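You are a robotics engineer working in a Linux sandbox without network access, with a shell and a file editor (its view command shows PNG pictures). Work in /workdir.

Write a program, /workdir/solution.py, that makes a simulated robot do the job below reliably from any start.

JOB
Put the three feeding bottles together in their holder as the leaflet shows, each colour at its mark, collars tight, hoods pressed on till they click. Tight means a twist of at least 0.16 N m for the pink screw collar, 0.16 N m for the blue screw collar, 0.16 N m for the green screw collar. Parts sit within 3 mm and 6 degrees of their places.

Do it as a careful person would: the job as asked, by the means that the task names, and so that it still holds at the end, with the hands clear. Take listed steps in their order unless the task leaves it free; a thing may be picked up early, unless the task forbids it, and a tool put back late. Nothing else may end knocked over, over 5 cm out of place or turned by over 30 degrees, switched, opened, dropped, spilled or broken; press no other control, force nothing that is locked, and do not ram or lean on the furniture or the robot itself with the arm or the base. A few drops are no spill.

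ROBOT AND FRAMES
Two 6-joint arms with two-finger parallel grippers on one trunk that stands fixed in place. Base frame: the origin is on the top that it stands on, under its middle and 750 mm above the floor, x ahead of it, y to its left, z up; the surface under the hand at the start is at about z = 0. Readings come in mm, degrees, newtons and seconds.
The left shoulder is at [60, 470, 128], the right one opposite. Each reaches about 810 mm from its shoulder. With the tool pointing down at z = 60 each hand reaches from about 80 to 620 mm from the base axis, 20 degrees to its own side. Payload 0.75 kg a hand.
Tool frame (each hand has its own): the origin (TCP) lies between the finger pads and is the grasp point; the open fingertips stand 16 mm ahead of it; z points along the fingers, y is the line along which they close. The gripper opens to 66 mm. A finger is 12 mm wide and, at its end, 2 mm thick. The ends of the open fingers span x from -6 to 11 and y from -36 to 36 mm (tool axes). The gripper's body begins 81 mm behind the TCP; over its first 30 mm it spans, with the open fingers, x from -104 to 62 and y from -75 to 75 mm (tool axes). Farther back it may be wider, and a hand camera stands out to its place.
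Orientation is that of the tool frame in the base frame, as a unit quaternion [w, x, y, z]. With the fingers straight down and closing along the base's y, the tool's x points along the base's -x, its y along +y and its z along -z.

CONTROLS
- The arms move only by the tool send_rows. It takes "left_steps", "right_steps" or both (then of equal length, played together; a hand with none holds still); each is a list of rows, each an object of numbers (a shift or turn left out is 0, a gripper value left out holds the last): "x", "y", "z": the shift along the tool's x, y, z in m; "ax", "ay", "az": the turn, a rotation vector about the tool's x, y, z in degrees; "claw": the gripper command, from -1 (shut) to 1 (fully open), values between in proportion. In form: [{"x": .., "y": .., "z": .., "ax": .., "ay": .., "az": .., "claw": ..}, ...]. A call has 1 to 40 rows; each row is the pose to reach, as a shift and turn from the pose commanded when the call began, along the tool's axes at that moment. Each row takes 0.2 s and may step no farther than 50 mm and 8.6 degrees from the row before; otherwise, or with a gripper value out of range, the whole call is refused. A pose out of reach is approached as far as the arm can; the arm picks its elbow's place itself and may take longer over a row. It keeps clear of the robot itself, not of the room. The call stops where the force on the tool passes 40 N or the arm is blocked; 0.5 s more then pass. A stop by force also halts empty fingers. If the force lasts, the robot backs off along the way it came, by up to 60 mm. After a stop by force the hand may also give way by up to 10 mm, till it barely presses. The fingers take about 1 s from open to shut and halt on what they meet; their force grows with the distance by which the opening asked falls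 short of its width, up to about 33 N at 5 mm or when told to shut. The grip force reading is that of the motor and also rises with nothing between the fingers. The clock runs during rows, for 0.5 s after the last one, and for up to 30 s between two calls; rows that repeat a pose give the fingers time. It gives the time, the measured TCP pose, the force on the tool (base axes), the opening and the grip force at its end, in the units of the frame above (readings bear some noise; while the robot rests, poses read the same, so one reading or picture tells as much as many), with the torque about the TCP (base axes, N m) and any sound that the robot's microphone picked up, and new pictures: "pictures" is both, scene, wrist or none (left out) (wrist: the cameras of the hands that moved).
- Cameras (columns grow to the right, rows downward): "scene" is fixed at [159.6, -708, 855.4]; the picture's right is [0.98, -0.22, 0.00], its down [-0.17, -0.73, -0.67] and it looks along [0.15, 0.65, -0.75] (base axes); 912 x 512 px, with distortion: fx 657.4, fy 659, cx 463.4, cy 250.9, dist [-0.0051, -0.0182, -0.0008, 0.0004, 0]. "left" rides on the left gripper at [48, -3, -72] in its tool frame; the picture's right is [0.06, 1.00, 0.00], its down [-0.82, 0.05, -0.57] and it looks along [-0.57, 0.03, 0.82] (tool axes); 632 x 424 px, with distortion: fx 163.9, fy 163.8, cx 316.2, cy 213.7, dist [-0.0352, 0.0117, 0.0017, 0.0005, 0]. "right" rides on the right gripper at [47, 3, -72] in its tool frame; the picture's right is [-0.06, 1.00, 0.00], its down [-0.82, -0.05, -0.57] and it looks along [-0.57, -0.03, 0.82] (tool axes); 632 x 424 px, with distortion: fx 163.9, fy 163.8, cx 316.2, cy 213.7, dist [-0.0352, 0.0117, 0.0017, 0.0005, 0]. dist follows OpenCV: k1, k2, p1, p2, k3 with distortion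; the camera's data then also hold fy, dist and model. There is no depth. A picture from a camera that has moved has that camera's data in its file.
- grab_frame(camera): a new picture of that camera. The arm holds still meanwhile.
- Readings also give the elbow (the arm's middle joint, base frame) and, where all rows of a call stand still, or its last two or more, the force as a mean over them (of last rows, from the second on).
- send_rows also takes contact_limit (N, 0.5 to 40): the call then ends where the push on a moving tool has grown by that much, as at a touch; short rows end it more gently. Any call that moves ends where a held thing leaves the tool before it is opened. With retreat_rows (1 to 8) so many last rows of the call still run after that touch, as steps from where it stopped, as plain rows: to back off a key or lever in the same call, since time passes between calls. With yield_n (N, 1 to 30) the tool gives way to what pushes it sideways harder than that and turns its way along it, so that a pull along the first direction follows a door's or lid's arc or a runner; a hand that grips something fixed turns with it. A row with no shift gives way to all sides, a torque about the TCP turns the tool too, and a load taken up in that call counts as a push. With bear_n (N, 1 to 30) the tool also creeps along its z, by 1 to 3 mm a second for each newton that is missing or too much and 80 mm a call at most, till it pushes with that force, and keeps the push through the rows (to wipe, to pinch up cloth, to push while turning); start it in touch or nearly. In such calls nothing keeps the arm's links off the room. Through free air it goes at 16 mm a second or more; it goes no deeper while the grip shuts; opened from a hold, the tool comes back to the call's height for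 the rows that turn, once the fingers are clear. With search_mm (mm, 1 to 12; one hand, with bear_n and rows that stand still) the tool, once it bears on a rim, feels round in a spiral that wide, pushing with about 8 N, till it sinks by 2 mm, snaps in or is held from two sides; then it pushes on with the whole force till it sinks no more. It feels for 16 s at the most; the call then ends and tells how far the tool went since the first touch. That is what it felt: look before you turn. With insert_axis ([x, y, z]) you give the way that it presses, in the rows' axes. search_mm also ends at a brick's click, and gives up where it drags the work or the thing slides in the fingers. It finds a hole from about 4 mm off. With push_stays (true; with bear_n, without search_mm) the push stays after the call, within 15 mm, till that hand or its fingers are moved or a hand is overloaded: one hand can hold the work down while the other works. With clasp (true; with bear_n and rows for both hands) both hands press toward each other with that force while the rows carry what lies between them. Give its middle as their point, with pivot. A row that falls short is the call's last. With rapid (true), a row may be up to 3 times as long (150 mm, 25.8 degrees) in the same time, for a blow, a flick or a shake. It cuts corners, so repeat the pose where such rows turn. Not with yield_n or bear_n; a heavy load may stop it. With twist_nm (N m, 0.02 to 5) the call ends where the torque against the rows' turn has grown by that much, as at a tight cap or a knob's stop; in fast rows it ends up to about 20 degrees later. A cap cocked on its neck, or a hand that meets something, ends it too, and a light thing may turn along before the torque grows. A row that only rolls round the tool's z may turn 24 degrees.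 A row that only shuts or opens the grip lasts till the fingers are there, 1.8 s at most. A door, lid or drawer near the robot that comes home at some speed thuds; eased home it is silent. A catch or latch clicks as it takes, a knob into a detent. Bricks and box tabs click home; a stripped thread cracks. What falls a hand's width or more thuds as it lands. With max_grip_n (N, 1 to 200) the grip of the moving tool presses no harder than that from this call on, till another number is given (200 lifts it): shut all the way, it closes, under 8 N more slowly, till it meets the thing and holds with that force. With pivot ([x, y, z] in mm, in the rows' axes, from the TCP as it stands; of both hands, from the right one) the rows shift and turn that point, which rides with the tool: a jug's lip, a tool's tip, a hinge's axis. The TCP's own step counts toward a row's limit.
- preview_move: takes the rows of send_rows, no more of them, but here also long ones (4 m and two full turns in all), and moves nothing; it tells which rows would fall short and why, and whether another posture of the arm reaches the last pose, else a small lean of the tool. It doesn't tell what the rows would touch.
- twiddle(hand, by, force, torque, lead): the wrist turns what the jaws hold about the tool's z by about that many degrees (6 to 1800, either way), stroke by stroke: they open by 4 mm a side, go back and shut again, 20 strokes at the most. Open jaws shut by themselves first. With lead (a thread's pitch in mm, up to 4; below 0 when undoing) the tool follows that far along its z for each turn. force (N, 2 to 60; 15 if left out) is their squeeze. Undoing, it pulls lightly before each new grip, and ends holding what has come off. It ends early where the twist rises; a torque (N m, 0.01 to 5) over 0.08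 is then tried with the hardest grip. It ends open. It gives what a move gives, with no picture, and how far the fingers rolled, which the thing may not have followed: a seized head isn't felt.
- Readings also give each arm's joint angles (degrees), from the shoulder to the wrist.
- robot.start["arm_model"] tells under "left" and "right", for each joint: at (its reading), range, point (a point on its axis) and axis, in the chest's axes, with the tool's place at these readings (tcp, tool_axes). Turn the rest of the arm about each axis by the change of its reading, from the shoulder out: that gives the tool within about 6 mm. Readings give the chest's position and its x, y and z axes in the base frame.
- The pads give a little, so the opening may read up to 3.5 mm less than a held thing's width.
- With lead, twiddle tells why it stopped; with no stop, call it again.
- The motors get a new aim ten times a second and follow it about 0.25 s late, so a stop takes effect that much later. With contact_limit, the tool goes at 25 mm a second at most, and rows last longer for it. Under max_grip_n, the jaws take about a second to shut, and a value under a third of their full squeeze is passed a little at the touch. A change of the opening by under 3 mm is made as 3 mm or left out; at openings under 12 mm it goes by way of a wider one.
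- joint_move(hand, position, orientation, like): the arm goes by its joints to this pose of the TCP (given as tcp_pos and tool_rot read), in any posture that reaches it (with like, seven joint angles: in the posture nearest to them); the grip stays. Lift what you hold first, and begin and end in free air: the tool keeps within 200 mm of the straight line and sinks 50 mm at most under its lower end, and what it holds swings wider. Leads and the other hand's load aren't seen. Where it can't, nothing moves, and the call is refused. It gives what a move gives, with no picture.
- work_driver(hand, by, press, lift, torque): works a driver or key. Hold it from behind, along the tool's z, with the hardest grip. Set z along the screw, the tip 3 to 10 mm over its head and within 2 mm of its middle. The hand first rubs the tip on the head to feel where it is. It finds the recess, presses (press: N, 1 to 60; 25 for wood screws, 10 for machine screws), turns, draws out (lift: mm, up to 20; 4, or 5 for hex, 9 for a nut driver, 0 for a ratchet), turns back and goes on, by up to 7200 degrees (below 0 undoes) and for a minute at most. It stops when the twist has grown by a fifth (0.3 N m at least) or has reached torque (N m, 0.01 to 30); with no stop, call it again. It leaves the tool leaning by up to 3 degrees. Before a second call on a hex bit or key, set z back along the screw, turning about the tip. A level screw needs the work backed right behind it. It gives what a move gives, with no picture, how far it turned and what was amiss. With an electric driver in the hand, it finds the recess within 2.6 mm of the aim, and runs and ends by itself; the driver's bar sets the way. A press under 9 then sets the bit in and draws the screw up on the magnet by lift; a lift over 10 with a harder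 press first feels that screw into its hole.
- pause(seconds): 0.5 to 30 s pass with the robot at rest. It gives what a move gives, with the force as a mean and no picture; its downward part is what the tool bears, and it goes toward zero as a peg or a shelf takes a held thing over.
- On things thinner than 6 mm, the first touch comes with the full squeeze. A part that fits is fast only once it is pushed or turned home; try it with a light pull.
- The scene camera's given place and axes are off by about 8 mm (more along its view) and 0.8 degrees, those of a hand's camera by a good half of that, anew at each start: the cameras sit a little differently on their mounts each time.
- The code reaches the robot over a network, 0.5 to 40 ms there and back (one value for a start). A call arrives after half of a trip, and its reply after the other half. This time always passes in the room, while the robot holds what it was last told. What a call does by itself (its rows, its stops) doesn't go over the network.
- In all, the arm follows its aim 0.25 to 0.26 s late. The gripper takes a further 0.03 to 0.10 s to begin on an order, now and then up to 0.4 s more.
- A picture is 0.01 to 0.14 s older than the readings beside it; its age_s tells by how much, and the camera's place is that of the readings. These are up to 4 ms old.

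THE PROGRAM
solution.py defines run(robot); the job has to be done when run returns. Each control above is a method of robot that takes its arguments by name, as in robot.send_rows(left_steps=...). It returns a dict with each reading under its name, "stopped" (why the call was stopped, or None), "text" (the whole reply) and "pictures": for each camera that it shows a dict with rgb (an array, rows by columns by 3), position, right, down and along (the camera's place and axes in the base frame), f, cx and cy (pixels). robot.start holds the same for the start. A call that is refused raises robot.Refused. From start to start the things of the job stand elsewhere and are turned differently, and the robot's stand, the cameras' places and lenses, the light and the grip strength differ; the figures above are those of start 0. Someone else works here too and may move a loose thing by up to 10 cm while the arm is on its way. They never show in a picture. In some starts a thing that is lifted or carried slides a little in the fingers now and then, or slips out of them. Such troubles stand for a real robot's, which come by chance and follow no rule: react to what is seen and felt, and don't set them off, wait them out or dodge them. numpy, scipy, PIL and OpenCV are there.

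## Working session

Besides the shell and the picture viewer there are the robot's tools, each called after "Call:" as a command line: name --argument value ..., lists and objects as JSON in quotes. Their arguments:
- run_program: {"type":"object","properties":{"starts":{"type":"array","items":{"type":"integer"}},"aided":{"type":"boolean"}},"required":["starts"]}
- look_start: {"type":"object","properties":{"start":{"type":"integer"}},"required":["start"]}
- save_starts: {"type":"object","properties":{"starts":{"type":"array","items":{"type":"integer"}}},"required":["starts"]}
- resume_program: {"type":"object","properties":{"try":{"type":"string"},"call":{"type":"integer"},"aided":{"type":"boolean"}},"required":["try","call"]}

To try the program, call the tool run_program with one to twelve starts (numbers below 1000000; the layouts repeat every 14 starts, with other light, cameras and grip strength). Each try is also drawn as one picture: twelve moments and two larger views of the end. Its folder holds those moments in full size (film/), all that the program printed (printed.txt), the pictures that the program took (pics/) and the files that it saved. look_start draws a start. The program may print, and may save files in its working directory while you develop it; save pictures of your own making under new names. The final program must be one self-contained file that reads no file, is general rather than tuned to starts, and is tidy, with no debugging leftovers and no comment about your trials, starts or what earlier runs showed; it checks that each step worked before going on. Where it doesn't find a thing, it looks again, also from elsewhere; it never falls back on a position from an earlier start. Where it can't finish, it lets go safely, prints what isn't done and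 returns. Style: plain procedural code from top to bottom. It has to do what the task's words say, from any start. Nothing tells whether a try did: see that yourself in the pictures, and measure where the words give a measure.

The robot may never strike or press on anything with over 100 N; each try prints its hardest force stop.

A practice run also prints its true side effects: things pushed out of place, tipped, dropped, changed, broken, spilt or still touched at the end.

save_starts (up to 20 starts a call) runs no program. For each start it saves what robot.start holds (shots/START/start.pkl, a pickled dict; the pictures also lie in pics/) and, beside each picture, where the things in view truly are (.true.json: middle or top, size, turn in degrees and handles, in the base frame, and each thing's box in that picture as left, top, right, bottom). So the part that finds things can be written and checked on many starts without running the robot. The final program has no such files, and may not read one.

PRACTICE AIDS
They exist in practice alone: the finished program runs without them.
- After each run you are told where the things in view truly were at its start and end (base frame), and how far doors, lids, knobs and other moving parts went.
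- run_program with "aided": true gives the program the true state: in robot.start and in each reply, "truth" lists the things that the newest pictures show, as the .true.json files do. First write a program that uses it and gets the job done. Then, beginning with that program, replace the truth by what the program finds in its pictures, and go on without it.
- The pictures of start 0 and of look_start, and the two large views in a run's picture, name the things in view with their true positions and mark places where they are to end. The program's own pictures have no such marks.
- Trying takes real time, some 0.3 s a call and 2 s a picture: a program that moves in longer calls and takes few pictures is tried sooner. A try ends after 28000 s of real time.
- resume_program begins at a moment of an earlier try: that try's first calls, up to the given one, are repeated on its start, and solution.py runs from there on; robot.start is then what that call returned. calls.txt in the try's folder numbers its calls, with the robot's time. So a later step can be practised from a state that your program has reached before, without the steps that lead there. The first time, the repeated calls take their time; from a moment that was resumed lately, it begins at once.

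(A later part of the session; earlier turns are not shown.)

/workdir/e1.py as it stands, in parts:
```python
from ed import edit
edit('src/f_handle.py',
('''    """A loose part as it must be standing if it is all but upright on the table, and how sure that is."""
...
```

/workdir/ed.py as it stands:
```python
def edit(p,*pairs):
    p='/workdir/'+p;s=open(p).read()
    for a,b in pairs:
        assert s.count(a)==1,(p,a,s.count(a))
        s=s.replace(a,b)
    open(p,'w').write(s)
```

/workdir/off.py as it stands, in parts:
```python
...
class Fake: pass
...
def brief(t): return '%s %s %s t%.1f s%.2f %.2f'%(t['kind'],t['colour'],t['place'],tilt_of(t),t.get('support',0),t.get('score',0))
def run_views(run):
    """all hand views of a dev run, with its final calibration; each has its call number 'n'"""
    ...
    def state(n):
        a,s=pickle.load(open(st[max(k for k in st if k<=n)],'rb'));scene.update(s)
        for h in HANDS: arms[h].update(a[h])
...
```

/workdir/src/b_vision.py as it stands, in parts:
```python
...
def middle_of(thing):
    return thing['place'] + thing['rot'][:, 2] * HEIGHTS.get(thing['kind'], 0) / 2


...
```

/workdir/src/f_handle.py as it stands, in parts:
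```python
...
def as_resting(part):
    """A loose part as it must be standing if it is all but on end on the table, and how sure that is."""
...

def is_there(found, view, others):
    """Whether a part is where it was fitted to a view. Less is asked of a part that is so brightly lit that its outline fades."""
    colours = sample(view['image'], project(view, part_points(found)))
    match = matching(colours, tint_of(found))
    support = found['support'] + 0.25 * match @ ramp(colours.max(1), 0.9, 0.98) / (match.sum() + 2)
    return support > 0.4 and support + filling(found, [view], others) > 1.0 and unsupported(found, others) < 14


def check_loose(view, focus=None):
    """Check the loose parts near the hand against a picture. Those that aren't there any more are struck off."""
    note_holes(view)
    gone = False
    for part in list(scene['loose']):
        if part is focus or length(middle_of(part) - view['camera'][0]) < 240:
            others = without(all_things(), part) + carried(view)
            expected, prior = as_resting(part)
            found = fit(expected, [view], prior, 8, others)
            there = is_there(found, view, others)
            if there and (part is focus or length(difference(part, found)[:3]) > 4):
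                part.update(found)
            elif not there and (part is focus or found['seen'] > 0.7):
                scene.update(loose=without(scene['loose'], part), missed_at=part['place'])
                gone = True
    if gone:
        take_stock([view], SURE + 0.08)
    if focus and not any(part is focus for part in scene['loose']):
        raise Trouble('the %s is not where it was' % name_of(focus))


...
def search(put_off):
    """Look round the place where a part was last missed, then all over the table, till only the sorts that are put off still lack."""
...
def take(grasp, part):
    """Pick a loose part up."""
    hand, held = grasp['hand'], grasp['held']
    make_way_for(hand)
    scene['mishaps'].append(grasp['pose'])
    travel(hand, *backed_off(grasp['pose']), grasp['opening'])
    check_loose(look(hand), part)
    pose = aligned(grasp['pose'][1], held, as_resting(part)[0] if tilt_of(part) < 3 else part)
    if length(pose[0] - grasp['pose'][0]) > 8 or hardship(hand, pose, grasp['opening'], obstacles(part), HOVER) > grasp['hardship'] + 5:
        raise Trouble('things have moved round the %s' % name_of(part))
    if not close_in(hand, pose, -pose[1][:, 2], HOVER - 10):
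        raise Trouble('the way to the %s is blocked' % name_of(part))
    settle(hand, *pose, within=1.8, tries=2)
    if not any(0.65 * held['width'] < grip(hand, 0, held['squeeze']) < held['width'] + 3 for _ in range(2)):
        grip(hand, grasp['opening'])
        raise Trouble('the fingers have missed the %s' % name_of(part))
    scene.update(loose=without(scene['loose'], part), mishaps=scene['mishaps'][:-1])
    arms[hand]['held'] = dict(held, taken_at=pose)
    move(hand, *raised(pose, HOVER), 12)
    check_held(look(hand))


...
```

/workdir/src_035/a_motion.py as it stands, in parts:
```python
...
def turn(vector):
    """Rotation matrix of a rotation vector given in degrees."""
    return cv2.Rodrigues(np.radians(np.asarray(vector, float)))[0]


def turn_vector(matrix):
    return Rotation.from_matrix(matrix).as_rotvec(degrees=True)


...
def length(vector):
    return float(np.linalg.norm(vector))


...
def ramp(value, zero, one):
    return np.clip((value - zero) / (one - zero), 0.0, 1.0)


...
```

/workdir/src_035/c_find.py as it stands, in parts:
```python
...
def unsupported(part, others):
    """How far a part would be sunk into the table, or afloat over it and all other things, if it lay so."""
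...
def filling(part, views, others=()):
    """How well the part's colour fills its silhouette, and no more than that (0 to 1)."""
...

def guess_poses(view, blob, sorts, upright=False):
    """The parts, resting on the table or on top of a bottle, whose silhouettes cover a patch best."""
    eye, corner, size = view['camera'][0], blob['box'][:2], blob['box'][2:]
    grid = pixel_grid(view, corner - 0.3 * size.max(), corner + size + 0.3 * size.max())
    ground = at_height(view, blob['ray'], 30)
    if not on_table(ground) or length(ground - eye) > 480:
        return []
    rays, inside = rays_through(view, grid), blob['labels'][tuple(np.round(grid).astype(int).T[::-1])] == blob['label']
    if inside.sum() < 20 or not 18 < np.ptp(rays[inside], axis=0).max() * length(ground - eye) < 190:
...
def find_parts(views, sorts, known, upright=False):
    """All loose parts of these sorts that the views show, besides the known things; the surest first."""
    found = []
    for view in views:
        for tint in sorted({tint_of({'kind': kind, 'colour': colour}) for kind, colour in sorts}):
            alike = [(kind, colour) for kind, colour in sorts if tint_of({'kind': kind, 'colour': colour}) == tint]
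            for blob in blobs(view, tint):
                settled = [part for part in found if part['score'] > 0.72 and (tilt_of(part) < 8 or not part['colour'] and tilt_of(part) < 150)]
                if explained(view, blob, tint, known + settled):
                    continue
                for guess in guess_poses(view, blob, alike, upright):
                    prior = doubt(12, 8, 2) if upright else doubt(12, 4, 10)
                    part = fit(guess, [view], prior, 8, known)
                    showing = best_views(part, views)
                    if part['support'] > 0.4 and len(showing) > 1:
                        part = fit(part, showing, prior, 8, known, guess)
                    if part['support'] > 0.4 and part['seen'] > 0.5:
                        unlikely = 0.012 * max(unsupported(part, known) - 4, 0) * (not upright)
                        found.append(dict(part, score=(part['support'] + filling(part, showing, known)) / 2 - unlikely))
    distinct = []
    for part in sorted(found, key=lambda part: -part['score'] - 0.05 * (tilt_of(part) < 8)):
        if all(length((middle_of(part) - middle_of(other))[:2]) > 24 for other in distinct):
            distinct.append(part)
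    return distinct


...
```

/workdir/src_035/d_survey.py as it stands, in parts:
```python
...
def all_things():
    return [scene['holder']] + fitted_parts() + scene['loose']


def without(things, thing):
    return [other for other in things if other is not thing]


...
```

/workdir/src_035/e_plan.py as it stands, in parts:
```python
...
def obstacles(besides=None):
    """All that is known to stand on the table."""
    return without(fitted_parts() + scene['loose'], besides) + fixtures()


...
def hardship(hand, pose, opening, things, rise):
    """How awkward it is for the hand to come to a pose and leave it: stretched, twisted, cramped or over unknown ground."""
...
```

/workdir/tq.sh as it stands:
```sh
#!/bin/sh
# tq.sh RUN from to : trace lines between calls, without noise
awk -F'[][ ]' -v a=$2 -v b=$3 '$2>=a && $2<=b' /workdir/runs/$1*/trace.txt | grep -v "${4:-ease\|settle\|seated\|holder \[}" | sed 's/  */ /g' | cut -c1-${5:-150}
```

View /workdir/view/a.png

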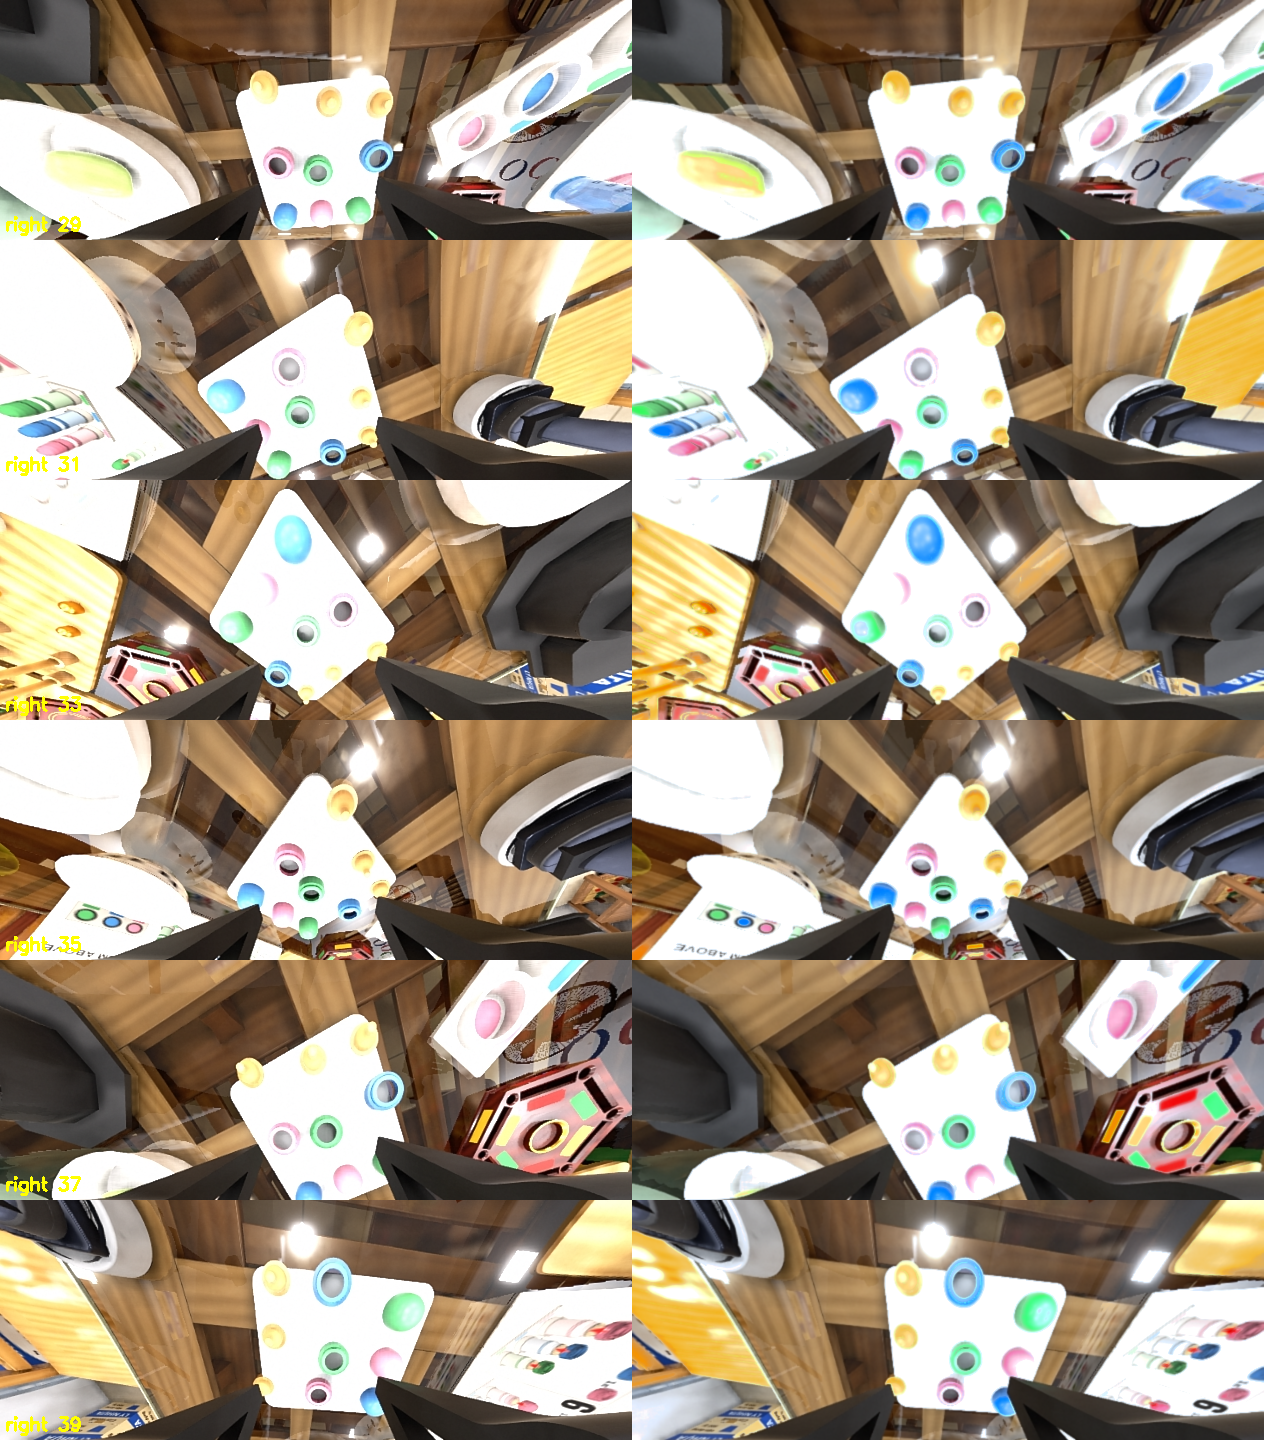

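```bash
cd /workdir; ./tq.sh 035_start410 40 330 "ease\|settle\|seated\|holder \[\|found" 170 | head -60; cat runs/035_start410/printed.txt | head -30
```

```text
[42 125s] look [ 0.5 -0.5 0.4 0.5 -0.3 -0. ] blue bottle [357. 377. 63.6] t0.5 s0.82/1.00 ERR [-13. 7. -0.4] t0/0
[46 131s] grip 38.8 18.8
[48 133s] held [-0.6 0. 3.3 0.2 0.1 0. ] s0.83/0.84 ERR [-12.4 6.7 -0.3] t1/0 w38.8
[48 133s] SET blue
[50 138s] bear None [204.9 175.4 259. ] [-2.1, 3.8, -4.4] Mz 0.02 q6 -66 ['heard: thud']
[50 138s] DROP blue bottle [204.9 175.4 259. ]
[50 138s] TROUBLE practice drop of the blue bottle
[56 145s] TROUBLE the blue bottle does not sit in its place
[59 151s] SEARCH [('bottle', 'blue')] [222.7 172.7 11. ]
[65 164s] TAKE left pink bottle [355.6 452. 62.4] t1.0 s0.79/1.00 a0 h0.2 tries2 TRUE [370, 445, 64] t0 y-90
[67 168s] look [ 0.5 -0.4 1.2 0.3 -0.6 0. ] pink bottle [356. 451.5 63.6] t0.4 s0.80/1.00 ERR [-14. 6.5 -0.4] t0/0
[73 177s] grip 38.8 17.8
[75 179s] held [ 0.1 0.3 0.1 -0.3 -0.4 0. ] s0.79/0.84 ERR [-13.7 6.4 -0.8] t0/1 w38.8
[75 179s] SET pink
[79 185s] held [ 0.1 0.1 0.3 -0.1 0. -0. ] s0.81/0.85 ERR [ 21.9 -49.4 -4. ] t1/1 w38.8
[88 198s] TAKE left green bottle [384. 553.6 61.8] t0.6 s0.73/1.00 a0 h0.4 tries2 TRUE [400, 547, 64] t0 y11
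[90 205s] look [ 1. -0.1 1.8 -0.2 -0. 0. ] green bottle [385. 553.6 63.5] t0.7 s0.80/1.00 ERR [-15. 6.6 -0.5] t1/0
[94 212s] grip 38.8 18.4
[96 214s] held [-0.8 0.3 -0. -0.3 -0.2 0. ] s0.78/0.84 ERR [-14.1 6.8 -1.2] t0/1 w38.8
[96 214s] SET green
[101 222s] held [-0. 0.2 -0. -0.3 0. -0. ] s0.74/0.84 ERR [-66.4 -19.8 2.3] t0/0 w38.8
[113 238s] TAKE left blue bottle [239.2 216.7 77.8] t1.0 s0.63/1.00 a0 h0.3 tries2 TRUE [315, 273, 26] t90 y172
[115 240s] TROUBLE the blue bottle is not where it was
[118 243s] TAKE left blue bottle [302.7 278.3 27. ] t85.8 s0.72/1.00 a96 h0.6 tries0 TRUE [315, 273, 26] t90 y172
[121 248s] look [ 1. 1.4 2.2 1.8 -0.2 1.1] blue bottle [303.6 279.7 29.2] t87.7 s0.57/1.00 ERR [-11.4 6.7 3.2] t88/90
[129 259s] grip 49.6 18.5
[131 261s] held [-0.8 0.5 1. -0. -0.2 -0. ] s0.50/0.90 ERR [-11.3 5.5 1.9] t88/90 w49.6
[131 261s] ASIDE left
[136 269s] held [-0.2 -0.6 1.2 -0.1 -1.2 -0.7] s0.49/0.90 ERR [ -7.7 -75.5 -0.6] t89/88 w49.6
[144 278s] look [-4.1 -0.6 0.5 -3.6 -0. -0. ] blue bottle [344.7 433.3 33.8] t86.5 s0.58/1.00 ERR [-15.3 4.3 -0.2] t86/90
[144 278s] TAKE left blue bottle [344.7 433.3 33.8] t86.5 s0.58/1.00 a42 h0.3 tries0 TRUE [360, 429, 34] t90 y179
[147 282s] look [ 1.4 0.5 -3.2 0.9 -0. -0. ] blue bottle [346. 433.9 30.6] t87.4 s0.55/1.00 ERR [-14. 4.9 -3.4] t87/90
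[151 289s] grip 51.0 18.8
[153 290s] held [ 2.5 -0. -3.1 0.1 -5. -0.1] s0.53/0.80 ERR [-12.9 5.6 -0.4] t83/90 w51.0
[153 290s] ASIDE left
[158 300s] held [-0.6 0.3 0.2 -0.7 1.8 0.5] s0.51/0.82 ERR [-23.2 -42.5 0.1] t2/173 w51.0
[164 308s] look [-0.7 0.7 -1.3 0.7 -0.5 -0. ] blue bottle [347.2 394.3 63.3] t0.3 s0.56/1.00 ERR [-13.8 3.3 -0.7] t0/180
[164 308s] TAKE left blue bottle [347.2 394.3 63.3] t0.3 s0.56/1.00 a0 h0.2 tries2 TRUE [361, 391, 64] t180 y117
[167 312s] look [-0.3 -0.2 1.4 -1.2 -0.5 -0. ] blue bottle [346.9 394.1 64.8] t1.0 s0.53/1.00 ERR [-14.1 3.1 0.8] t1/180
[171 318s] grip 50.7 18.2
[172 318s] grip 50.7 18.5
[173 320s] TROUBLE the fingers have missed the blue bottle
[176 323s] TAKE left blue bottle [346.9 394.1 64.8] t1.0 s0.53/1.00 a0 h0.2 tries2 TRUE [361, 391, 64] t180 y117
[178 326s] look [ 3.7 4.1 -0. 1.1 1.3 -0. ] blue bottle [350.7 398.2 64.8] t0.7 s0.65/1.00 ERR [-10.3 7.2 0.8] t1/180
[182 332s] grip 50.3 18.1
[183 333s] grip 50.3 18.8
[184 334s] TROUBLE the fingers have missed the blue bottle
[187 338s] TAKE left blue bottle [350.7 398.2 64.8] t0.7 s0.65/1.00 a0 h1.9 tries2 TRUE [361, 391, 64] t180 y117
[189 341s] look [-0.2 0.6 0. -1.5 -0.4 0. ] blue bottle [350.5 398.8 64.8] t1.2 s0.62/1.00 ERR [-10.5 7.8 0.8] t1/180
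[195 349s] grip 50.3 18.0
[196 350s] grip 50.3 18.3
[197 352s] TROUBLE the fingers have missed the blue bottle
[200 355s] TAKE left blue bottle [350.5 398.8 64.8] t1.2 s0.62/1.00 a12 h2.3 tries2 TRUE [361, 391, 64] t180 y117
[202 360s] TROUBLE the blue bottle is not where it was
[205 364s] TAKE left blue bottle [347.7 399.1 84.4] t2.4 s0.88/1.00 a18 h2.3 tries0 TRUE [361, 391, 64] t180 y117
[208 375s] TROUBLE the blue bottle is not where it was
[211 378s] TAKE left blue bottle [349.2 400.4 83.3] t8.0 s0.85/1.00 a18 h2.6 tries0 TRUE [361, 391, 64] t180 y117
[213 384s] TROUBLE the blue bottle is not where it was
[216 388s] TAKE left blue bottle [350.6 399.2 66.8] t2.4 s0.67/1.00 a30 h4.4 tries0 TRUE [361, 391, 64] t180 y117
[218 394s] look [-2.2 -0.5 -2.1 -2. 0.8 -0. ] blue bottle [348.4 398.7 64.7] t0.5 s0.55/1.00 ERR [-12.6 7.7 0.7] t0/180
practice drop of the blue bottle
the blue bottle does not sit in its place
the blue bottle is not where it was
the fingers have missed the blue bottle
the fingers have missed the blue bottle
the fingers have missed the blue bottle
the blue bottle is not where it was
the blue bottle is not where it was
the blue bottle is not where it was
the fingers have missed the blue bottle
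the fingers have missed the blue bottle
the fingers have missed the blue bottle
Not done: fitting the bottle for blue
Not done: fitting the tube for pink, blue, green
Not done: fitting the teat for pink, blue, green
Not done: fitting the collar for pink, blue, green
Not done: fitting the hood for pink, blue, green
sim 448 real 728 cpu 91 calls 256 mem 195
```

```bash
cd /workdir && python3 - <<'EOF'
from ed import edit
edit('src/f_handle.py',("""            there = is_there(found, view, others)
""","""            if part is focus and part['kind'] == 'bottle':
                turned = fit(end_for_end(expected), [view], prior, 8, others)
                found = turned if turned['support'] > found['support'] + 0.1 else found
            there = is_there(found, view, others)
"""),
("""def is_there(found""","""def end_for_end(part):
    return dict(part, place=2 * middle_of(part) - part['place'], rot=part['rot'] @ turn([180, 0, 0]))


def is_there(found"""),
("""    if length(pose[0] - grasp['pose'][0]) > 8 or hardship(hand, pose, grasp['opening'], obstacles(part), HOVER) > grasp['hardship'] + 5:
""","""    changed = length(pose[0] - grasp['pose'][0]) > 8 or length(turn_vector(pose[1] @ grasp['pose'][1].T)) > 25
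    if changed or hardship(hand, pose, grasp['opening'], obstacles(part), HOVER) > grasp['hardship'] + 5:
"""))
EOF
cat > t32.py <<'EOF'
exec(open("off.py").read())
for spec in sys.argv[1:]:
    run,ns=spec.split(':');V=run_views(run)
    for n in map(int,ns.split(',')):
        n=max(c for c in V.calls if c<=n);V.state(n-1);v=V[n]
        for part in scene['loose']:
            if part['kind']=='bottle' and length(middle_of(part)-v['camera'][0])<220:
                others=without(all_things(),part);e,prior=as_resting(part);a=fit(e,[v],prior,8,others);b=fit(end_for_end(e),[v],prior,8,others)
                print(run,n,brief(a),'f%.2f'%filling(a,[v],others),'| turned',brief(b),'f%.2f'%filling(b,[v],others))
EOF
python3 t32.py 035_start410:42,67,121,147,167,178,189 035_start415:48 035_start416:42
```

```text
035_start410 42 bottle blue [356.54 376.92   7.63] t0.5 s0.82 0.86 f0.91 | turned bottle blue [356.16 378.24 118.2 ] t179.1 s0.51 0.86 f0.87
035_start410 42 bottle pink [355.28 450.64   7.51] t0.6 s0.81 0.82 f0.81 | turned bottle pink [356.23 452.31 119.44] t178.5 s0.57 0.82 f0.66
035_start410 67 bottle pink [355.74 451.34   7.61] t0.4 s0.80 0.82 f0.84 | turned bottle pink [355.76 453.59 118.21] t179.7 s0.42 0.82 f0.79
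035_start410 67 bottle green [383.72 552.53   8.22] t0.6 s0.84 0.68 f0.85 | turned bottle green [384.38 551.35 119.  ] t178.5 s0.75 0.68 f0.83
035_start410 121 bottle blue [310.13 335.27  26.92] t87.7 s0.57 0.81 f0.86 | turned bottle blue [296.39 223.69  27.69] t89.6 s0.70 0.81 f0.93
035_start410 147 bottle blue [345.99 489.79  28.04] t87.4 s0.55 0.81 f0.90 | turned bottle blue [346.09 376.91  29.87] t88.5 s0.77 0.81 f0.96
035_start410 167 bottle blue [347.57 393.28   8.82] t1.0 s0.52 0.81 f0.84 | turned bottle blue [348.13 397.31 120.25] t179.9 s0.78 0.81 f0.97
035_start410 178 bottle blue [350.   398.45   8.78] t0.7 s0.65 0.81 f0.87 | turned bottle blue [348.28 397.79 120.11] t179.5 s0.78 0.81 f0.94
035_start410 189 bottle blue [350.25 397.61   8.79] t1.2 s0.62 0.81 f0.86 | turned bottle blue [348.84 397.82 120.25] t179.3 s0.82 0.81 f0.94
035_start415 48 bottle blue [365.43 373.18   8.61] t0.4 s0.71 0.81 f0.70 | turned bottle blue [364.29 374.89 118.06] t179.6 s0.44 0.81 f0.68
035_start415 48 bottle pink [365.33 446.31   7.34] t0.3 s0.40 0.63 f0.57 | turned bottle pink [364.4  449.32 119.72] t179.1 s0.43 0.63 f0.47
035_start416 42 bottle blue [359.52 387.1    8.8 ] t0.2 s0.85 0.83 f0.91 | turned bottle blue [359.15 387.61 118.3 ] t179.2 s0.58 0.83 f0.88
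035_start416 42 bottle green [343.48 535.8    8.  ] t0.0 s0.00 0.78 f0.00 | turned bottle green [343.48 535.8  120.  ] t180.0 s0.00 0.78 f0.00
035_start416 42 bottle pink [352.8  461.15   8.24] t0.6 s0.77 0.69 f0.58 | turned bottle pink [351.81 461.01 119.47] t179.2 s0.65 0.69 f0.55
```

```bash
cd /workdir && python3 - <<'EOF'
from ed import edit
edit('src/f_handle.py',("""                found = turned if turned['support'] > found['support'] + 0.1 else found
""","""                found = turned if likeness(turned, [view], others) > likeness(found, [view], others) + 0.07 else found
"""),
("""    support = found['support'] + 0.25 * match @ ramp(colours.max(1), 0.9, 0.98) / (match.sum() + 2)
    return support > 0.4 and support + filling(found, [view], others) > 1.0 and unsupported(found, others) < 14
""","""    glare = match @ ramp(colours.max(1), 0.9, 0.98) / (match.sum() + 2)
    return found['support'] > 0.4 - glare / 4 and likeness(found, [view], others) > 0.5 - glare / 8 and unsupported(found, others) < 14
"""))
edit('src/c_find.py',("""def guess_poses(""","""def likeness(part, views, others):
    return (part['support'] + filling(part, views, others)) / 2


def guess_poses("""),
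("score=(part['support'] + filling(part, showing, known)) / 2 - unlikely","score=likeness(part, showing, known) - unlikely"))
EOF
cat build.sh; ./build.sh dev; ls resume.txt; tail -c 1500 solution.py; cat dev.py | head -120
```

```text
#!/bin/sh
# ./build.sh -> final single file; ./build.sh dev -> traced dev version
cd /workdir
if [ "$1" = dev ]; then echo "exec(open('/workdir/dev.py').read())" > solution.py; else cat src/*.py > solution.py; python3 -m py_compile solution.py; fi
wc -l solution.py
1 solution.py
exec(open('/workdir/dev.py').read())
import sys, glob, time, pickle, traceback, os, copy, resource
sys.path.insert(0,'/workdir')
_src=os.environ.get('SRC','/workdir/src')
for _f in sorted(glob.glob(_src+'/*.py')): exec(compile(open(_f).read(),_f,'exec'))
from rec import Rec
cv2.setNumThreads(1)
np.set_printoptions(precision=1,suppress=True,linewidth=250)
_log=[None];_base=[0]
def P(*a):
    if _log[0] is None: _log[0]=open('trace.txt','w')
    print('[%d %.0fs]'%(_base[0]+len(robot.log)-1,reading['time']),*a,file=_log[0],flush=True)
def brief(t): return '%s %s t%.1f s%.2f/%.2f'%(name_of(t),middle_of(t),tilt_of(t),t.get('support',0),t.get('seen',0))
def true_of(t):
    tr=[x for x in (robot.truth or []) if x['name'].endswith(t['kind']) and (not t['colour'] or x['name'].startswith(t['colour']))]
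    if not tr: return ''
    x=min(tr,key=lambda x:length(np.array(x['centre'])-middle_of(t)));return 'TRUE %s t%d y%d'%([int(v) for v in x['centre']],x['tilt'],x['yaw'])
def err_of(t):
    tr=[x for x in (robot.truth or []) if x['name'].endswith(t['kind']) and (not t['colour'] or x['name'].startswith(t['colour']))]
    if not tr: return ''
    x=min(tr,key=lambda x:length(np.array(x['centre'])-middle_of(t)));return 'ERR %s t%.0f/%d'%(middle_of(t)-x['centre'],tilt_of(t),x['tilt'])
def traced(name,before=None,after=None):
    f=globals()[name]
    def g(*a,**k):
        s=before(*a,**k) if before else None
        r=f(*a,**k)
        if after: after(s,r,*a,**k)
        return r
    globals()[name]=g
traced('take',lambda g,p:P('TAKE',g['hand'],brief(p),'a%.0f h%.1f tries%d'%(angle_between(g['held']['rot'][:,2],-UP),g['hardship'],g['held']['tries']),true_of(p)))
traced('set_on',lambda c:P('SET',c))
traced('put_aside',lambda h:P('ASIDE',h))
traced('tighten',lambda c:P('TIGHTEN',c))
traced('press_on',lambda c:P('PRESS',c))
traced('search',lambda o:P('SEARCH',[s for s in SORTS if lacking(s)],scene['missed_at']))
def attempt(step,*a):
    try: step(*a);return True
    except Trouble as t: print(t);P('TROUBLE',t)
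    except Exception as t: traceback.print_exc(file=sys.stdout);P('TROUBLE CRASH',repr(t))
    return False
traced('straighten',lambda p,f:P('STRAIGHTEN',brief(f),true_of(f)))
traced('grip',None,lambda s,r,h,o,f=200:o==0 and P('   grip',r,reading[h+'_gripper_force']))
traced('check_held',lambda v:dict(arms[v['hand']]['held']),lambda s,r,v:P('   held',difference(s,arms[v['hand']]['held']),'s%.2f/%.2f'%(arms[v['hand']]['held']['support'],arms[v['hand']]['held']['seen']) if r else 'NOT SEEN',err_of(carried(v)[0]),'w%.1f'%v['opening']))
traced('check_holder',lambda v:dict(scene['holder']),lambda s,r,v:P('   holder',difference(s,scene['holder']),'s%.2f/%.2f'%(scene['holder']['support'],scene['holder']['seen'])))
traced('measure_seated',None,lambda s,r,p,vs,*a:P('   seated',name_of(p),len(vs),difference(p,r),'s%.2f/%.2f'%(r['support'],r['seen']),true_of(r) if len(vs)>1 else ''))
def _cl(s,r,v,f=None):
    if f: P('   look',difference(s[0],f),brief(f),err_of(f))
    for p in s[1]:
        if not any(p is q for q in scene['loose']): P('   GONE',brief(p),true_of(p))
traced('check_loose',lambda v,f=None:(f and dict(f),list(scene['loose'])),_cl)
traced('take_stock',lambda *a:len(scene['loose']),lambda s,r,*a:[P('   found',brief(p),'%.2f'%p['score'],true_of(p)) for p in scene['loose'][s:]])
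traced('settle',lambda *a,**k:len(robot.log),lambda s,r,h,p,rot,**k:P('   settle',len(robot.log)-s,tool_pose(h)[0]-p,turn_vector(tool_pose(h)[1]@rot.T)) if len(robot.log)-s>2 else 0)
traced('ease_to',lambda *a:len(robot.log),lambda s,r,h,p,rot:P('   ease',len(robot.log)-s,r,tool_pose(h)[0]-p,reading[h+'_force'],'STOP' if reading['stopped'] else ''))
traced('send',None,lambda s,r,h,rows,**o:('bear_n' in o or 'heard' in reading['text']) and P('     bear',o.get('bear_n'),tool_pose(h)[0],reading[h+'_force'],'Mz',reading[h+'_moment'][2],'q6 %.0f'%read_joints(h,reading)[5],r[:60],[l for l in reading['text'].split('\n') if 'heard' in l] or ''))
def _save():
    pickle.dump((arms,scene),open('state_%d.pkl'%(_base[0]+len(robot.log)-1),'wb'))
traced('take_next_step',_save)
traced('survey',None,lambda s,r:[P(h,arms[h]['offsets'],arms[h]['mount_error']) for h in HANDS])
_run=run
def run(r):
    t0=time.time();r=Rec(r)
    if os.path.exists('/workdir/resume.txt') and r.start['time']>0:
        f=min((l.split() for l in open('/workdir/resume.txt')),key=lambda l:abs(float(l[1])-r.start['time'])+abs(float(l[2])-r.start['left_tcp_pos'][0]))[0];a,s=pickle.load(open(f,'rb'));_base[0]=int(f.split('_')[-1][:-4])
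        def _set_up(x):
            global robot
            robot=x;reading.update(x.start);arms.update(a);scene.update(clicks=0,mishaps=[],not_found=[]);scene.update(s);scene['patience']=PATIENCE
            for p in fitted_parts(): p.setdefault('joined',p['fast'] and p['kind'] in('collar','hood'));p.setdefault('seen_at',p.get('seen'))
        globals().update(set_up=_set_up)
    try: _run(r)
    except Exception: traceback.print_exc(file=sys.stdout)
    print('sim %.0f real %.0f cpu %.0f calls %d mem %d'%(reading['time'],time.time()-t0,time.process_time(),len(r.log),resource.getrusage(0).ru_maxrss//1024))
    r.save()ls: cannot access 'resume.txt': No such file or directory
```

Call:
run_program --starts '[413,415,416,419]' --aided true

```text
start 413: the program ran to its end; ended at 1581 s after 885 calls; force stops 0; side effects: none; picture: runs/037_start413/film.png
truly, at the start (base frame, mm): bottle holder middle [212.0, 190.0, 17.0], turned 124.0 degrees; pink feeding bottle middle [370.0, 445.0, 64.0], turned -90.0 degrees; air vent tube middle [282.0, 540.0, 45.0], turned 119.0 degrees; rubber teat middle [208.0, -30.0, 28.0], turned -58.0 degrees; blue feeding bottle middle [370.0, 370.0, 64.0], turned -90.0 degrees; air vent tube middle [203.0, 453.0, 18.0], turned 64.0 degrees; rubber teat middle [202.0, -105.0, 28.0], turned -141.0 degrees; green feeding bottle middle [405.0, 516.0, 64.0], turned -94.0 degrees; air vent tube middle [228.0, 359.0, 45.0], turned 173.0 degrees; rubber teat middle [180.0, -195.0, 28.0], turned -152.0 degrees; pink screw collar middle [285.0, -192.0, 21.0], turned 92.0 degrees; pink teat hood middle [392.0, -124.0, 29.0], turned -88.0 degrees; blue screw collar middle [283.0, -28.0, 21.0], turned 80.0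 degrees; blue teat hood middle [394.0, -199.0, 29.0], turned -88.0 degrees; green screw collar middle [302.0, -127.0, 21.0], turned -88.0 degrees; green teat hood middle [390.0, -49.0, 29.0], turned -88.0 degrees
truly, at the end (base frame, mm): bottle holder middle [212.0, 190.0, 17.0], turned 124.0 degrees; pink feeding bottle middle [253.0, 118.0, 67.0], turned 168.0 degrees; blue feeding bottle middle [207.0, 186.0, 67.0], turned -158.0 degrees; green feeding bottle middle [162.0, 254.0, 67.0], turned -58.0 degrees; pink screw collar middle [253.0, 118.0, 124.0], turned -76.0 degrees; pink teat hood middle [253.0, 118.0, 152.0], turned -48.0 degrees; blue screw collar middle [207.0, 186.0, 124.0], turned -133.0 degrees; blue teat hood middle [207.0, 186.0, 152.0], turned -68.0 degrees; green screw collar middle [162.0, 254.0, 124.0], turned 87.0 degrees; green teat hood middle [162.0, 254.0, 152.0], turned -75.0 degrees; teat drying board middle [307.0, -127.0, 4.0], turned -88.0 degrees; bottle drying board middle [317.0, 443.0, 23.0], turned -90.0 degrees; lantern base middle [436.0, 171.0, 20.0], turned -93.0 degrees; chayote middle [280.0, -500.0, 34.0], turned -130.0 degrees; rice bowl middle [480.0, -340.0, 32.0], turned -90.0 degrees; white basket middle [310.0, -480.0, 28.0], turned -90.0 degrees
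the bottle has slipped out of the left hand
the teat has slipped out of the right hand
the teat is not where it was
the teat is not where it was
things have moved round the pink hood
sim 1581 real 2566 cpu 193 calls 886 mem 198

start 415: the program ran to its end; ended at 1386 s after 846 calls; force stops 0; side effects: none; picture: runs/037_start415/film.png
truly, at the start (base frame, mm): bottle holder middle [261.0, 166.0, 17.0], turned -86.0 degrees; pink feeding bottle middle [370.0, 445.0, 64.0], turned -90.0 degrees; air vent tube middle [288.0, 491.0, 45.0], turned -125.0 degrees; rubber teat middle [176.0, -36.0, 24.0], turned -25.0 degrees; blue feeding bottle middle [370.0, 370.0, 64.0], turned -90.0 degrees; air vent tube middle [181.0, 372.0, 37.0], turned 151.0 degrees; rubber teat middle [251.0, -106.0, 28.0], turned -169.0 degrees; green feeding bottle middle [372.0, 550.0, 64.0], turned -106.0 degrees; air vent tube middle [305.0, 418.0, 45.0], turned 11.0 degrees; rubber teat middle [232.0, -170.0, 28.0], turned -90.0 degrees; pink screw collar middle [335.0, -199.0, 21.0], turned -34.0 degrees; pink teat hood middle [405.0, -95.0, 29.0], turned -90.0 degrees; blue screw collar middle [315.0, -20.0, 21.0], turned -90.0 degrees; blue teat hood middle [405.0, -170.0, 29.0], turned -90.0 degrees; green screw collar middle [315.0, -95.0, 21.0], turned -90.0 degrees; green teat hood middle [405.0, -20.0, 29.0], turned -90.0 degrees
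truly, at the end (base frame, mm): bottle holder middle [261.0, 166.0, 17.0], turned -86.0 degrees; pink feeding bottle middle [262.0, 248.0, 67.0], turned -148.0 degrees; blue feeding bottle middle [267.0, 166.0, 67.0], turned -117.0 degrees; green feeding bottle middle [272.0, 84.0, 67.0], turned 122.0 degrees; pink screw collar middle [262.0, 248.0, 124.0], turned 178.0 degrees; pink teat hood middle [262.0, 248.0, 151.0], turned -93.0 degrees; blue screw collar middle [267.0, 166.0, 124.0], turned 58.0 degrees; blue teat hood middle [267.0, 166.0, 152.0], turned -172.0 degrees; green screw collar middle [272.0, 84.0, 124.0], turned 19.0 degrees; green teat hood middle [272.0, 84.0, 151.0], turned -130.0 degrees; lantern base middle [428.0, 170.0, 20.0], turned -87.0 degrees; bottle drying board middle [310.0, 445.0, 23.0], turned -90.0 degrees; teat drying board middle [320.0, -92.0, 4.0], turned -91.0 degrees; rice bowl middle [480.0, -340.0, 32.0], turned -90.0 degrees; chayote middle [280.0, -500.0, 34.0], turned -130.0 degrees; white basket middle [310.0, -480.0, 28.0], turned -90.0 degrees
the tube is not where it was
the bottle on the green bottle is not to be seen
the teat does not sit in its place
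the blue collar does not sit in its place
sim 1386 real 2345 cpu 142 calls 847 mem 186

start 416: the program ran to its end; ended at 1301 s after 823 calls; force stops 0; side effects: none; picture: runs/037_start416/film.png
truly, at the start (base frame, mm): bottle holder middle [273.0, 172.0, 17.0], turned 90.0 degrees; pink feeding bottle middle [354.0, 461.0, 64.0], turned -84.0 degrees; air vent tube middle [253.0, 558.0, 45.0], turned 55.0 degrees; rubber teat middle [237.0, -38.0, 28.0], turned 101.0 degrees; blue feeding bottle middle [361.0, 387.0, 64.0], turned -84.0 degrees; air vent tube middle [195.0, 448.0, 45.0], turned -30.0 degrees; rubber teat middle [237.0, -128.0, 28.0], turned -165.0 degrees; green feeding bottle middle [346.0, 536.0, 64.0], turned -84.0 degrees; air vent tube middle [268.0, 409.0, 45.0], turned 64.0 degrees; rubber teat middle [179.0, -213.0, 24.0], turned 109.0 degrees; pink screw collar middle [303.0, -200.0, 21.0], turned -53.0 degrees; pink teat hood middle [405.0, -95.0, 29.0], turned -90.0 degrees; blue screw collar middle [335.0, -2.0, 21.0], turned 62.0 degrees; blue teat hood middle [405.0, -170.0, 29.0], turned -90.0 degrees; green screw collar middle [315.0, -95.0, 21.0], turned -90.0 degrees; green teat hood middle [405.0, -20.0, 29.0], turned -90.0 degrees
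truly, at the end (base frame, mm): bottle holder middle [273.0, 171.0, 17.0], turned 90.0 degrees; pink feeding bottle middle [266.0, 89.0, 67.0], turned -162.0 degrees; blue feeding bottle middle [267.0, 171.0, 67.0], turned 176.0 degrees; green feeding bottle middle [268.0, 253.0, 67.0], turned -160.0 degrees; pink screw collar middle [266.0, 89.0, 124.0], turned 120.0 degrees; pink teat hood middle [266.0, 89.0, 152.0], turned -4.0 degrees; blue screw collar middle [267.0, 171.0, 124.0], turned -158.0 degrees; blue teat hood middle [267.0, 171.0, 152.0], turned -98.0 degrees; green screw collar middle [268.0, 253.0, 124.0], turned 62.0 degrees; green teat hood middle [268.0, 253.0, 152.0], turned -108.0 degrees; lantern base middle [437.0, 166.0, 20.0], turned -88.0 degrees; teat drying board middle [320.0, -95.0, 4.0], turned -90.0 degrees; bottle drying board middle [294.0, 456.0, 23.0], turned -84.0 degrees; chayote middle [280.0, -500.0, 34.0], turned -130.0 degrees; rice bowl middle [480.0, -340.0, 32.0], turned -90.0 degrees; white basket middle [310.0, -480.0, 28.0], turned -90.0 degrees
the pink hood does not sit in its place
sim 1301 real 2261 cpu 131 calls 824 mem 186

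start 419: the program ran to its end; ended at 1399 s after 873 calls; force stops 0; side effects: none; picture: runs/037_start419/film.png
truly, at the start (base frame, mm): bottle holder middle [276.0, 178.0, 17.0], turned -90.0 degrees; pink feeding bottle middle [370.0, 445.0, 64.0], turned -90.0 degrees; air vent tube middle [289.0, 343.0, 45.0], turned 17.0 degrees; rubber teat middle [232.0, -20.0, 28.0], turned -90.0 degrees; blue feeding bottle middle [370.0, 370.0, 64.0], turned -90.0 degrees; air vent tube middle [227.0, 342.0, 45.0], turned 102.0 degrees; rubber teat middle [240.0, -111.0, 28.0], turned 106.0 degrees; green feeding bottle middle [331.0, 549.0, 64.0], turned -66.0 degrees; air vent tube middle [192.0, 435.0, 45.0], turned 103.0 degrees; rubber teat middle [215.0, -218.0, 25.0], turned 81.0 degrees; pink screw collar middle [298.0, -182.0, 21.0], turned 0.0 degrees; pink teat hood middle [405.0, -95.0, 29.0], turned -90.0 degrees; blue screw collar middle [315.0, -20.0, 21.0], turned -90.0 degrees; blue teat hood middle [405.0, -170.0, 29.0], turned -90.0 degrees; green screw collar middle [315.0, -95.0, 21.0], turned -90.0 degrees; green teat hood middle [405.0, -20.0, 29.0], turned -90.0 degrees
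truly, at the end (base frame, mm): bottle holder middle [276.0, 178.0, 17.0], turned -90.0 degrees; pink feeding bottle middle [283.0, 260.0, 67.0], turned -161.0 degrees; blue feeding bottle middle [282.0, 178.0, 67.0], turned -163.0 degrees; air vent tube middle [284.0, 259.0, 100.0], turned 106.0 degrees; green feeding bottle middle [282.0, 96.0, 67.0], turned -177.0 degrees; pink screw collar middle [283.0, 260.0, 124.0], turned 135.0 degrees; pink teat hood middle [283.0, 260.0, 152.0], turned -89.0 degrees; blue screw collar middle [282.0, 178.0, 124.0], turned 95.0 degrees; blue teat hood middle [282.0, 178.0, 152.0], turned -95.0 degrees; green screw collar middle [282.0, 96.0, 124.0], turned 52.0 degrees; green teat hood middle [282.0, 96.0, 151.0], turned -23.0 degrees; lantern base middle [437.0, 190.0, 20.0], turned -91.0 degrees; bottle drying board middle [310.0, 445.0, 23.0], turned -90.0 degrees; teat drying board middle [322.0, -95.0, 4.0], turned -90.0 degrees; chayote middle [280.0, -500.0, 34.0], turned -130.0 degrees; rice bowl middle [480.0, -340.0, 32.0], turned -90.0 degrees
the blue collar does not sit in its place
the green collar does not sit in its place
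sim 1399 real 2358 cpu 144 calls 874 mem 186
```

```bash
cd /workdir; for r in 413 415 416 419; do echo == $r; grep -B4 "TROUBLE" runs/037_start$r/trace.txt | grep -v "settle\|ease" | sed 's/  */ /g' | cut -c1-170; done | head -90
```

```text
== 413
[114 265s] look [ 1.5 -0.6 -0.9 -0.4 -0.8 0. ] green bottle [403.6 516.2 63.8] t0.8 s0.86/1.00 ERR [-1.4 0.2 -0.2] t1/0
[119 273s] grip 38.4 19.3
[120 275s] TROUBLE the bottle has slipped out of the left hand
--
[290 546s] grip 25.1 1.8
[292 548s] held [-2.6 0.1 -0.9 -0.5 0.8 0. ] s0.78/0.70 ERR [ 0.3 2.1 -1. ] t1/0 w25.1
[292 548s] ASIDE right
[295 555s] TROUBLE the teat has slipped out of the right hand
--
[337 629s] seated teat 2 [ 0.5 0.1 2.1 -0.4 -0.1 0. ] s0.83/1.00 TRUE [208, 186, 145] t0 y-158
[337 629s] TAKE right teat [442.3 -36.9 29.6] t28.4 s0.45/0.77 a12 h2.3 tries0 TRUE [215, -23, 28] t0 y-141
[341 640s] TROUBLE the teat is not where it was
[344 644s] SEARCH [('teat', None)] [451.6 -36.8 12.4]
[349 660s] found teat [205.8 -19. 12.2] t110.2 s0.68/1.00 0.63 TRUE [215, -23, 28] t0 y-141
[349 660s] TAKE left teat [205.8 -19. 12.2] t110.2 s0.68/1.00 a108 h0.6 tries0 TRUE [215, -23, 28] t0 y-141
[353 668s] found teat [214.7 -22.8 29. ] t0.1 s0.85/1.00 0.84 TRUE [215, -23, 28] t0 y-141
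[353 668s] TROUBLE the teat is not where it was
--
[680 1251s] look [ 6.5 4.2 -11.8 9.3 6.3 0.2] pink hood [291.5 -24.4 37. ] t12.3 s0.77/1.00 ERR [-1.5 1.6 8. ] t12/0
[680 1251s] TAKE left pink hood [291.5 -24.4 37. ] t12.3 s0.77/1.00 a18 h0.3 tries2 TRUE [293, -26, 29] t0 y-92
[685 1261s] look [ 0.5 0.1 -5.8 -8.8 -7.1 -0.4] pink hood [292. -24.3 31.2] t2.1 s0.84/1.00 ERR [-1. 1.7 2.2] t2/0
[685 1261s] TROUBLE things have moved round the pink hood
== 415
[121 239s] seated pink bottle 2 [-1.2 0.7 1.1 -0.7 1.1 0. ] s0.76/0.77 TRUE [261, 249, 67] t0 y-140
[121 239s] TAKE left tube [300.1 420.3 44.9] t0.2 s0.60/1.00 a0 h0.2 tries2 TRUE [331, 398, 21] t76 y41
[124 244s] found tube [326.6 400.4 19.8] t74.6 s0.84/0.88 0.87 TRUE [331, 398, 21] t76 y41
[124 244s] TROUBLE the tube is not where it was
--
[186 345s] SET green
[190 354s] held [ 0.9 -0.3 -0.7 0.4 0.8 0.4] s0.79/0.45 ERR [16.6 3.9 1.9] t1/1 w14.8
[190 354s] holder [0. 0. 0. 0. 0. 0.] s0.89/0.55
[190 354s] seated green bottle 1 [0. 0. 0. 0. 0. 0.] s0.00/0.00 
[190 354s] TROUBLE the bottle on the green bottle is not to be seen
--
[312 543s] seated teat 2 [-1.2 -0.7 3.5 5.9 -7.1 0. ] s0.63/1.00 TRUE [267, 167, 145] t0 y-178
[312 543s] holder [0.3 0.9 0. 0. 0. 0.1] s0.84/0.54
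[312 543s] seated teat 2 [-1.3 -1.5 3.6 5.8 -6.5 0. ] s0.62/1.00 TRUE [267, 167, 145] t0 y-178
[312 543s] TROUBLE the teat does not sit in its place
--
[425 711s] grip 50.2 18.3
[431 718s] TROUBLE the blue collar does not sit in its place
== 416
[689 1095s] seated pink hood 2 [ -4. -5.2 2.2 17.6 -10.1 0. ] s0.67/1.00 TRUE [262, 83, 154] t12 y-33
[689 1095s] holder [ 0.6 0.4 0. -0. -0. -0.1] s0.79/0.30
[689 1095s] seated pink hood 2 [ -4.4 -5.6 1.7 17.8 -10.4 0. ] s0.64/1.00 TRUE [262, 83, 154] t12 y-33
[689 1095s] TROUBLE the pink hood does not sit in its place
== 419
[382 636s] grip 49.9 17.0
[388 644s] TROUBLE the blue collar does not sit in its place
--
[486 802s] grip 50.2 18.5
[492 810s] TROUBLE the green collar does not sit in its place
```

```bash
cd /workdir && cat > t33.py <<'EOF'
"""lowest supports per run"""
import sys,re,glob
for run in sys.argv[1:]:
  for f in sorted(glob.glob(f'runs/{run}*/trace.txt')):
    out={}
    for l in open(f):
        n=l.split()[0][1:]
        m=re.search(r'(held|seated|look|holder) (.*?)s(\d\.\d\d)/(\d\.\d\d)',l)
        if 'NOT SEEN' in l: out.setdefault('held',[]).append((0,n))
        elif m:
            k=m.group(1)
            if k=='seated': k+=re.search(r'seated [a-z ]+(\d)',l).group(1)
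            out.setdefault(k,[]).append((float(m.group(3)),n))
    print(f[5:17],' | '.join('%s %s'%(k,' '.join('%.2f@%s'%x for x in sorted(v)[:3])) for k,v in sorted(out.items())))
EOF
python3 t33.py 037
```

```text
037_start413 held 0.59@212 0.63@674 0.64@774 | holder 0.80@629 0.81@613 0.83@705 | look 0.57@576 0.60@596 0.63@660 | seated1 0.54@272 0.64@241 0.69@170 | seated2 0.72@804 0.72@804 0.72@875
037_start415 held 0.50@804 0.61@252 0.70@222 | holder 0.74@528 0.76@735 0.82@439 | look 0.48@368 0.62@586 0.66@392 | seated1 0.00@190 0.55@735 0.63@330 | seated2 0.62@312 0.63@312 0.66@240
037_start416 held 0.67@114 0.69@332 0.71@272 | holder 0.74@451 0.75@58 0.79@689 | look 0.27@128 0.45@180 0.55@319 | seated1 0.59@451 0.67@337 0.68@218 | seated2 0.00@153 0.00@153 0.00@153
037_start419 held 0.67@160 0.69@219 0.72@51 | holder 0.83@580 0.84@375 0.84@396 | look 0.53@176 0.67@347 0.71@67 | seated1 0.66@219 0.67@580 0.68@333 | seated2 0.65@704 0.67@859 0.67@871
```

```bash
cd /workdir && ./tq.sh 037_start413 288 356 "ease\|settle\|seated\|holder \[" 170; python3 t23.py 037_start413 296 312 teat - -v | tail -30
```

```text
[290 546s] grip 25.1 1.8
[292 548s] held [-2.6 0.1 -0.9 -0.5 0.8 0. ] s0.78/0.70 ERR [ 0.3 2.1 -1. ] t1/0 w25.1
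[292 548s] ASIDE right
[295 555s] TROUBLE the teat has slipped out of the right hand
[298 558s] SEARCH [('teat', None)] [212.4 -20.9 71.5]
[304 572s] found teat [ 201.7 -102.5 28.3] t0.8 s0.62/1.00 0.61 TRUE [202, -105, 28] t0 y-141
[304 572s] TAKE left teat [ 201.7 -102.5 28.3] t0.8 s0.62/1.00 a12 h1.1 tries2 TRUE [202, -105, 28] t0 y-141
[308 589s] look [ 0.6 -2. -0.1 0. 0.8 -0. ] teat [ 202.3 -104.5 28.2] t0.2 s0.87/1.00 ERR [0.3 0.5 0.2] t0/0
[320 606s] grip 24.3 4.2
[322 608s] held [-0.7 0. -1. -0. 0.4 0. ] s0.85/0.70 ERR [ 0.4 -0.4 0.7] t1/0 w24.3
[322 608s] SET blue
[327 615s] held [ 0.7 -0.1 -0.9 0.2 -0.7 -0. ] s0.79/0.74 ERR [ 5.2 -28.5 -3.8] t1/1 w24.3
[337 629s] TAKE right teat [442.3 -36.9 29.6] t28.4 s0.45/0.77 a12 h2.3 tries0 TRUE [215, -23, 28] t0 y-141
[341 640s] TROUBLE the teat is not where it was
[344 644s] SEARCH [('teat', None)] [451.6 -36.8 12.4]
[349 660s] found teat [205.8 -19. 12.2] t110.2 s0.68/1.00 0.63 TRUE [215, -23, 28] t0 y-141
[349 660s] TAKE left teat [205.8 -19. 12.2] t110.2 s0.68/1.00 a108 h0.6 tries0 TRUE [215, -23, 28] t0 y-141
[353 668s] found teat [214.7 -22.8 29. ] t0.1 s0.85/1.00 0.84 TRUE [215, -23, 28] t0 y-141
[353 668s] TROUBLE the teat is not where it was
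[356 672s] TAKE left teat [214.7 -22.8 29. ] t0.1 s0.85/1.00 a6 h1.0 tries2 TRUE [215, -23, 28] t0 y-141
4 views; truth {((202.0, -105.0, 28.0), 0), ((253.0, 118.0, 145.0), 0), ((215.0, -23.0, 28.0), 0)}
    cand [ 201.9  -103.16   30.11] t0 low 10.5 mat 28 s0.62 seen 1.00 fill 0.66 n4
    cand [215.22 -23.49  27.63] t0 low 8.0 mat 9 s0.41 seen 1.00 fill 0.57 n4
    cand [ 201.89 -103.13   30.15] t0 low 10.6 mat 28 s0.63 seen 1.00 fill 0.66 n4
    cand [202.92 -95.48  29.84] t22 low 4.4 mat 32 s0.56 seen 1.00 fill 0.65 n4
    cand [ 199.97 -105.18   28.81] t9 low 6.5 mat 28 s0.53 seen 1.00 fill 0.64 n4
    cand [382.93 100.11  17.68] t86 low -3.0 mat -112 s0.40 seen 1.00 fill 0.42 n3
    cand [ 247.41 -258.44   26.06] t15 low 2.1 mat -20 s0.45 seen 1.00 fill 0.64 n4
    cand [ 247.36 -257.95   26.26] t19 low 1.5 mat -16 s0.45 seen 1.00 fill 0.63 n4
    cand [ 247.53 -258.2    26.28] t16 low 2.1 mat -20 s0.45 seen 1.00 fill 0.64 n4
    cand [215.22 -23.49  27.64] t0 low 8.0 mat 9 s0.41 seen 1.00 fill 0.57 n4
    cand [208.81 -19.66  27.62] t21 low 2.5 mat 4 s0.43 seen 1.00 fill 0.57 n4
    cand [208.32 -19.58  27.61] t22 low 2.2 mat 4 s0.42 seen 1.00 fill 0.57 n4
    cand [ 201.93 -103.24   30.05] t0 low 10.4 mat 28 s0.62 seen 1.00 fill 0.66 n4
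[ 201.89 -103.13   30.15] t0 low 10.6 score 0.64
[ 247.41 -258.44   26.06] t15 low 2.1 score 0.54
[215.22 -23.49  27.64] t0 low 8.0 score 0.49
[382.93 100.11  17.68] t86 low -3.0 score 0.41
```

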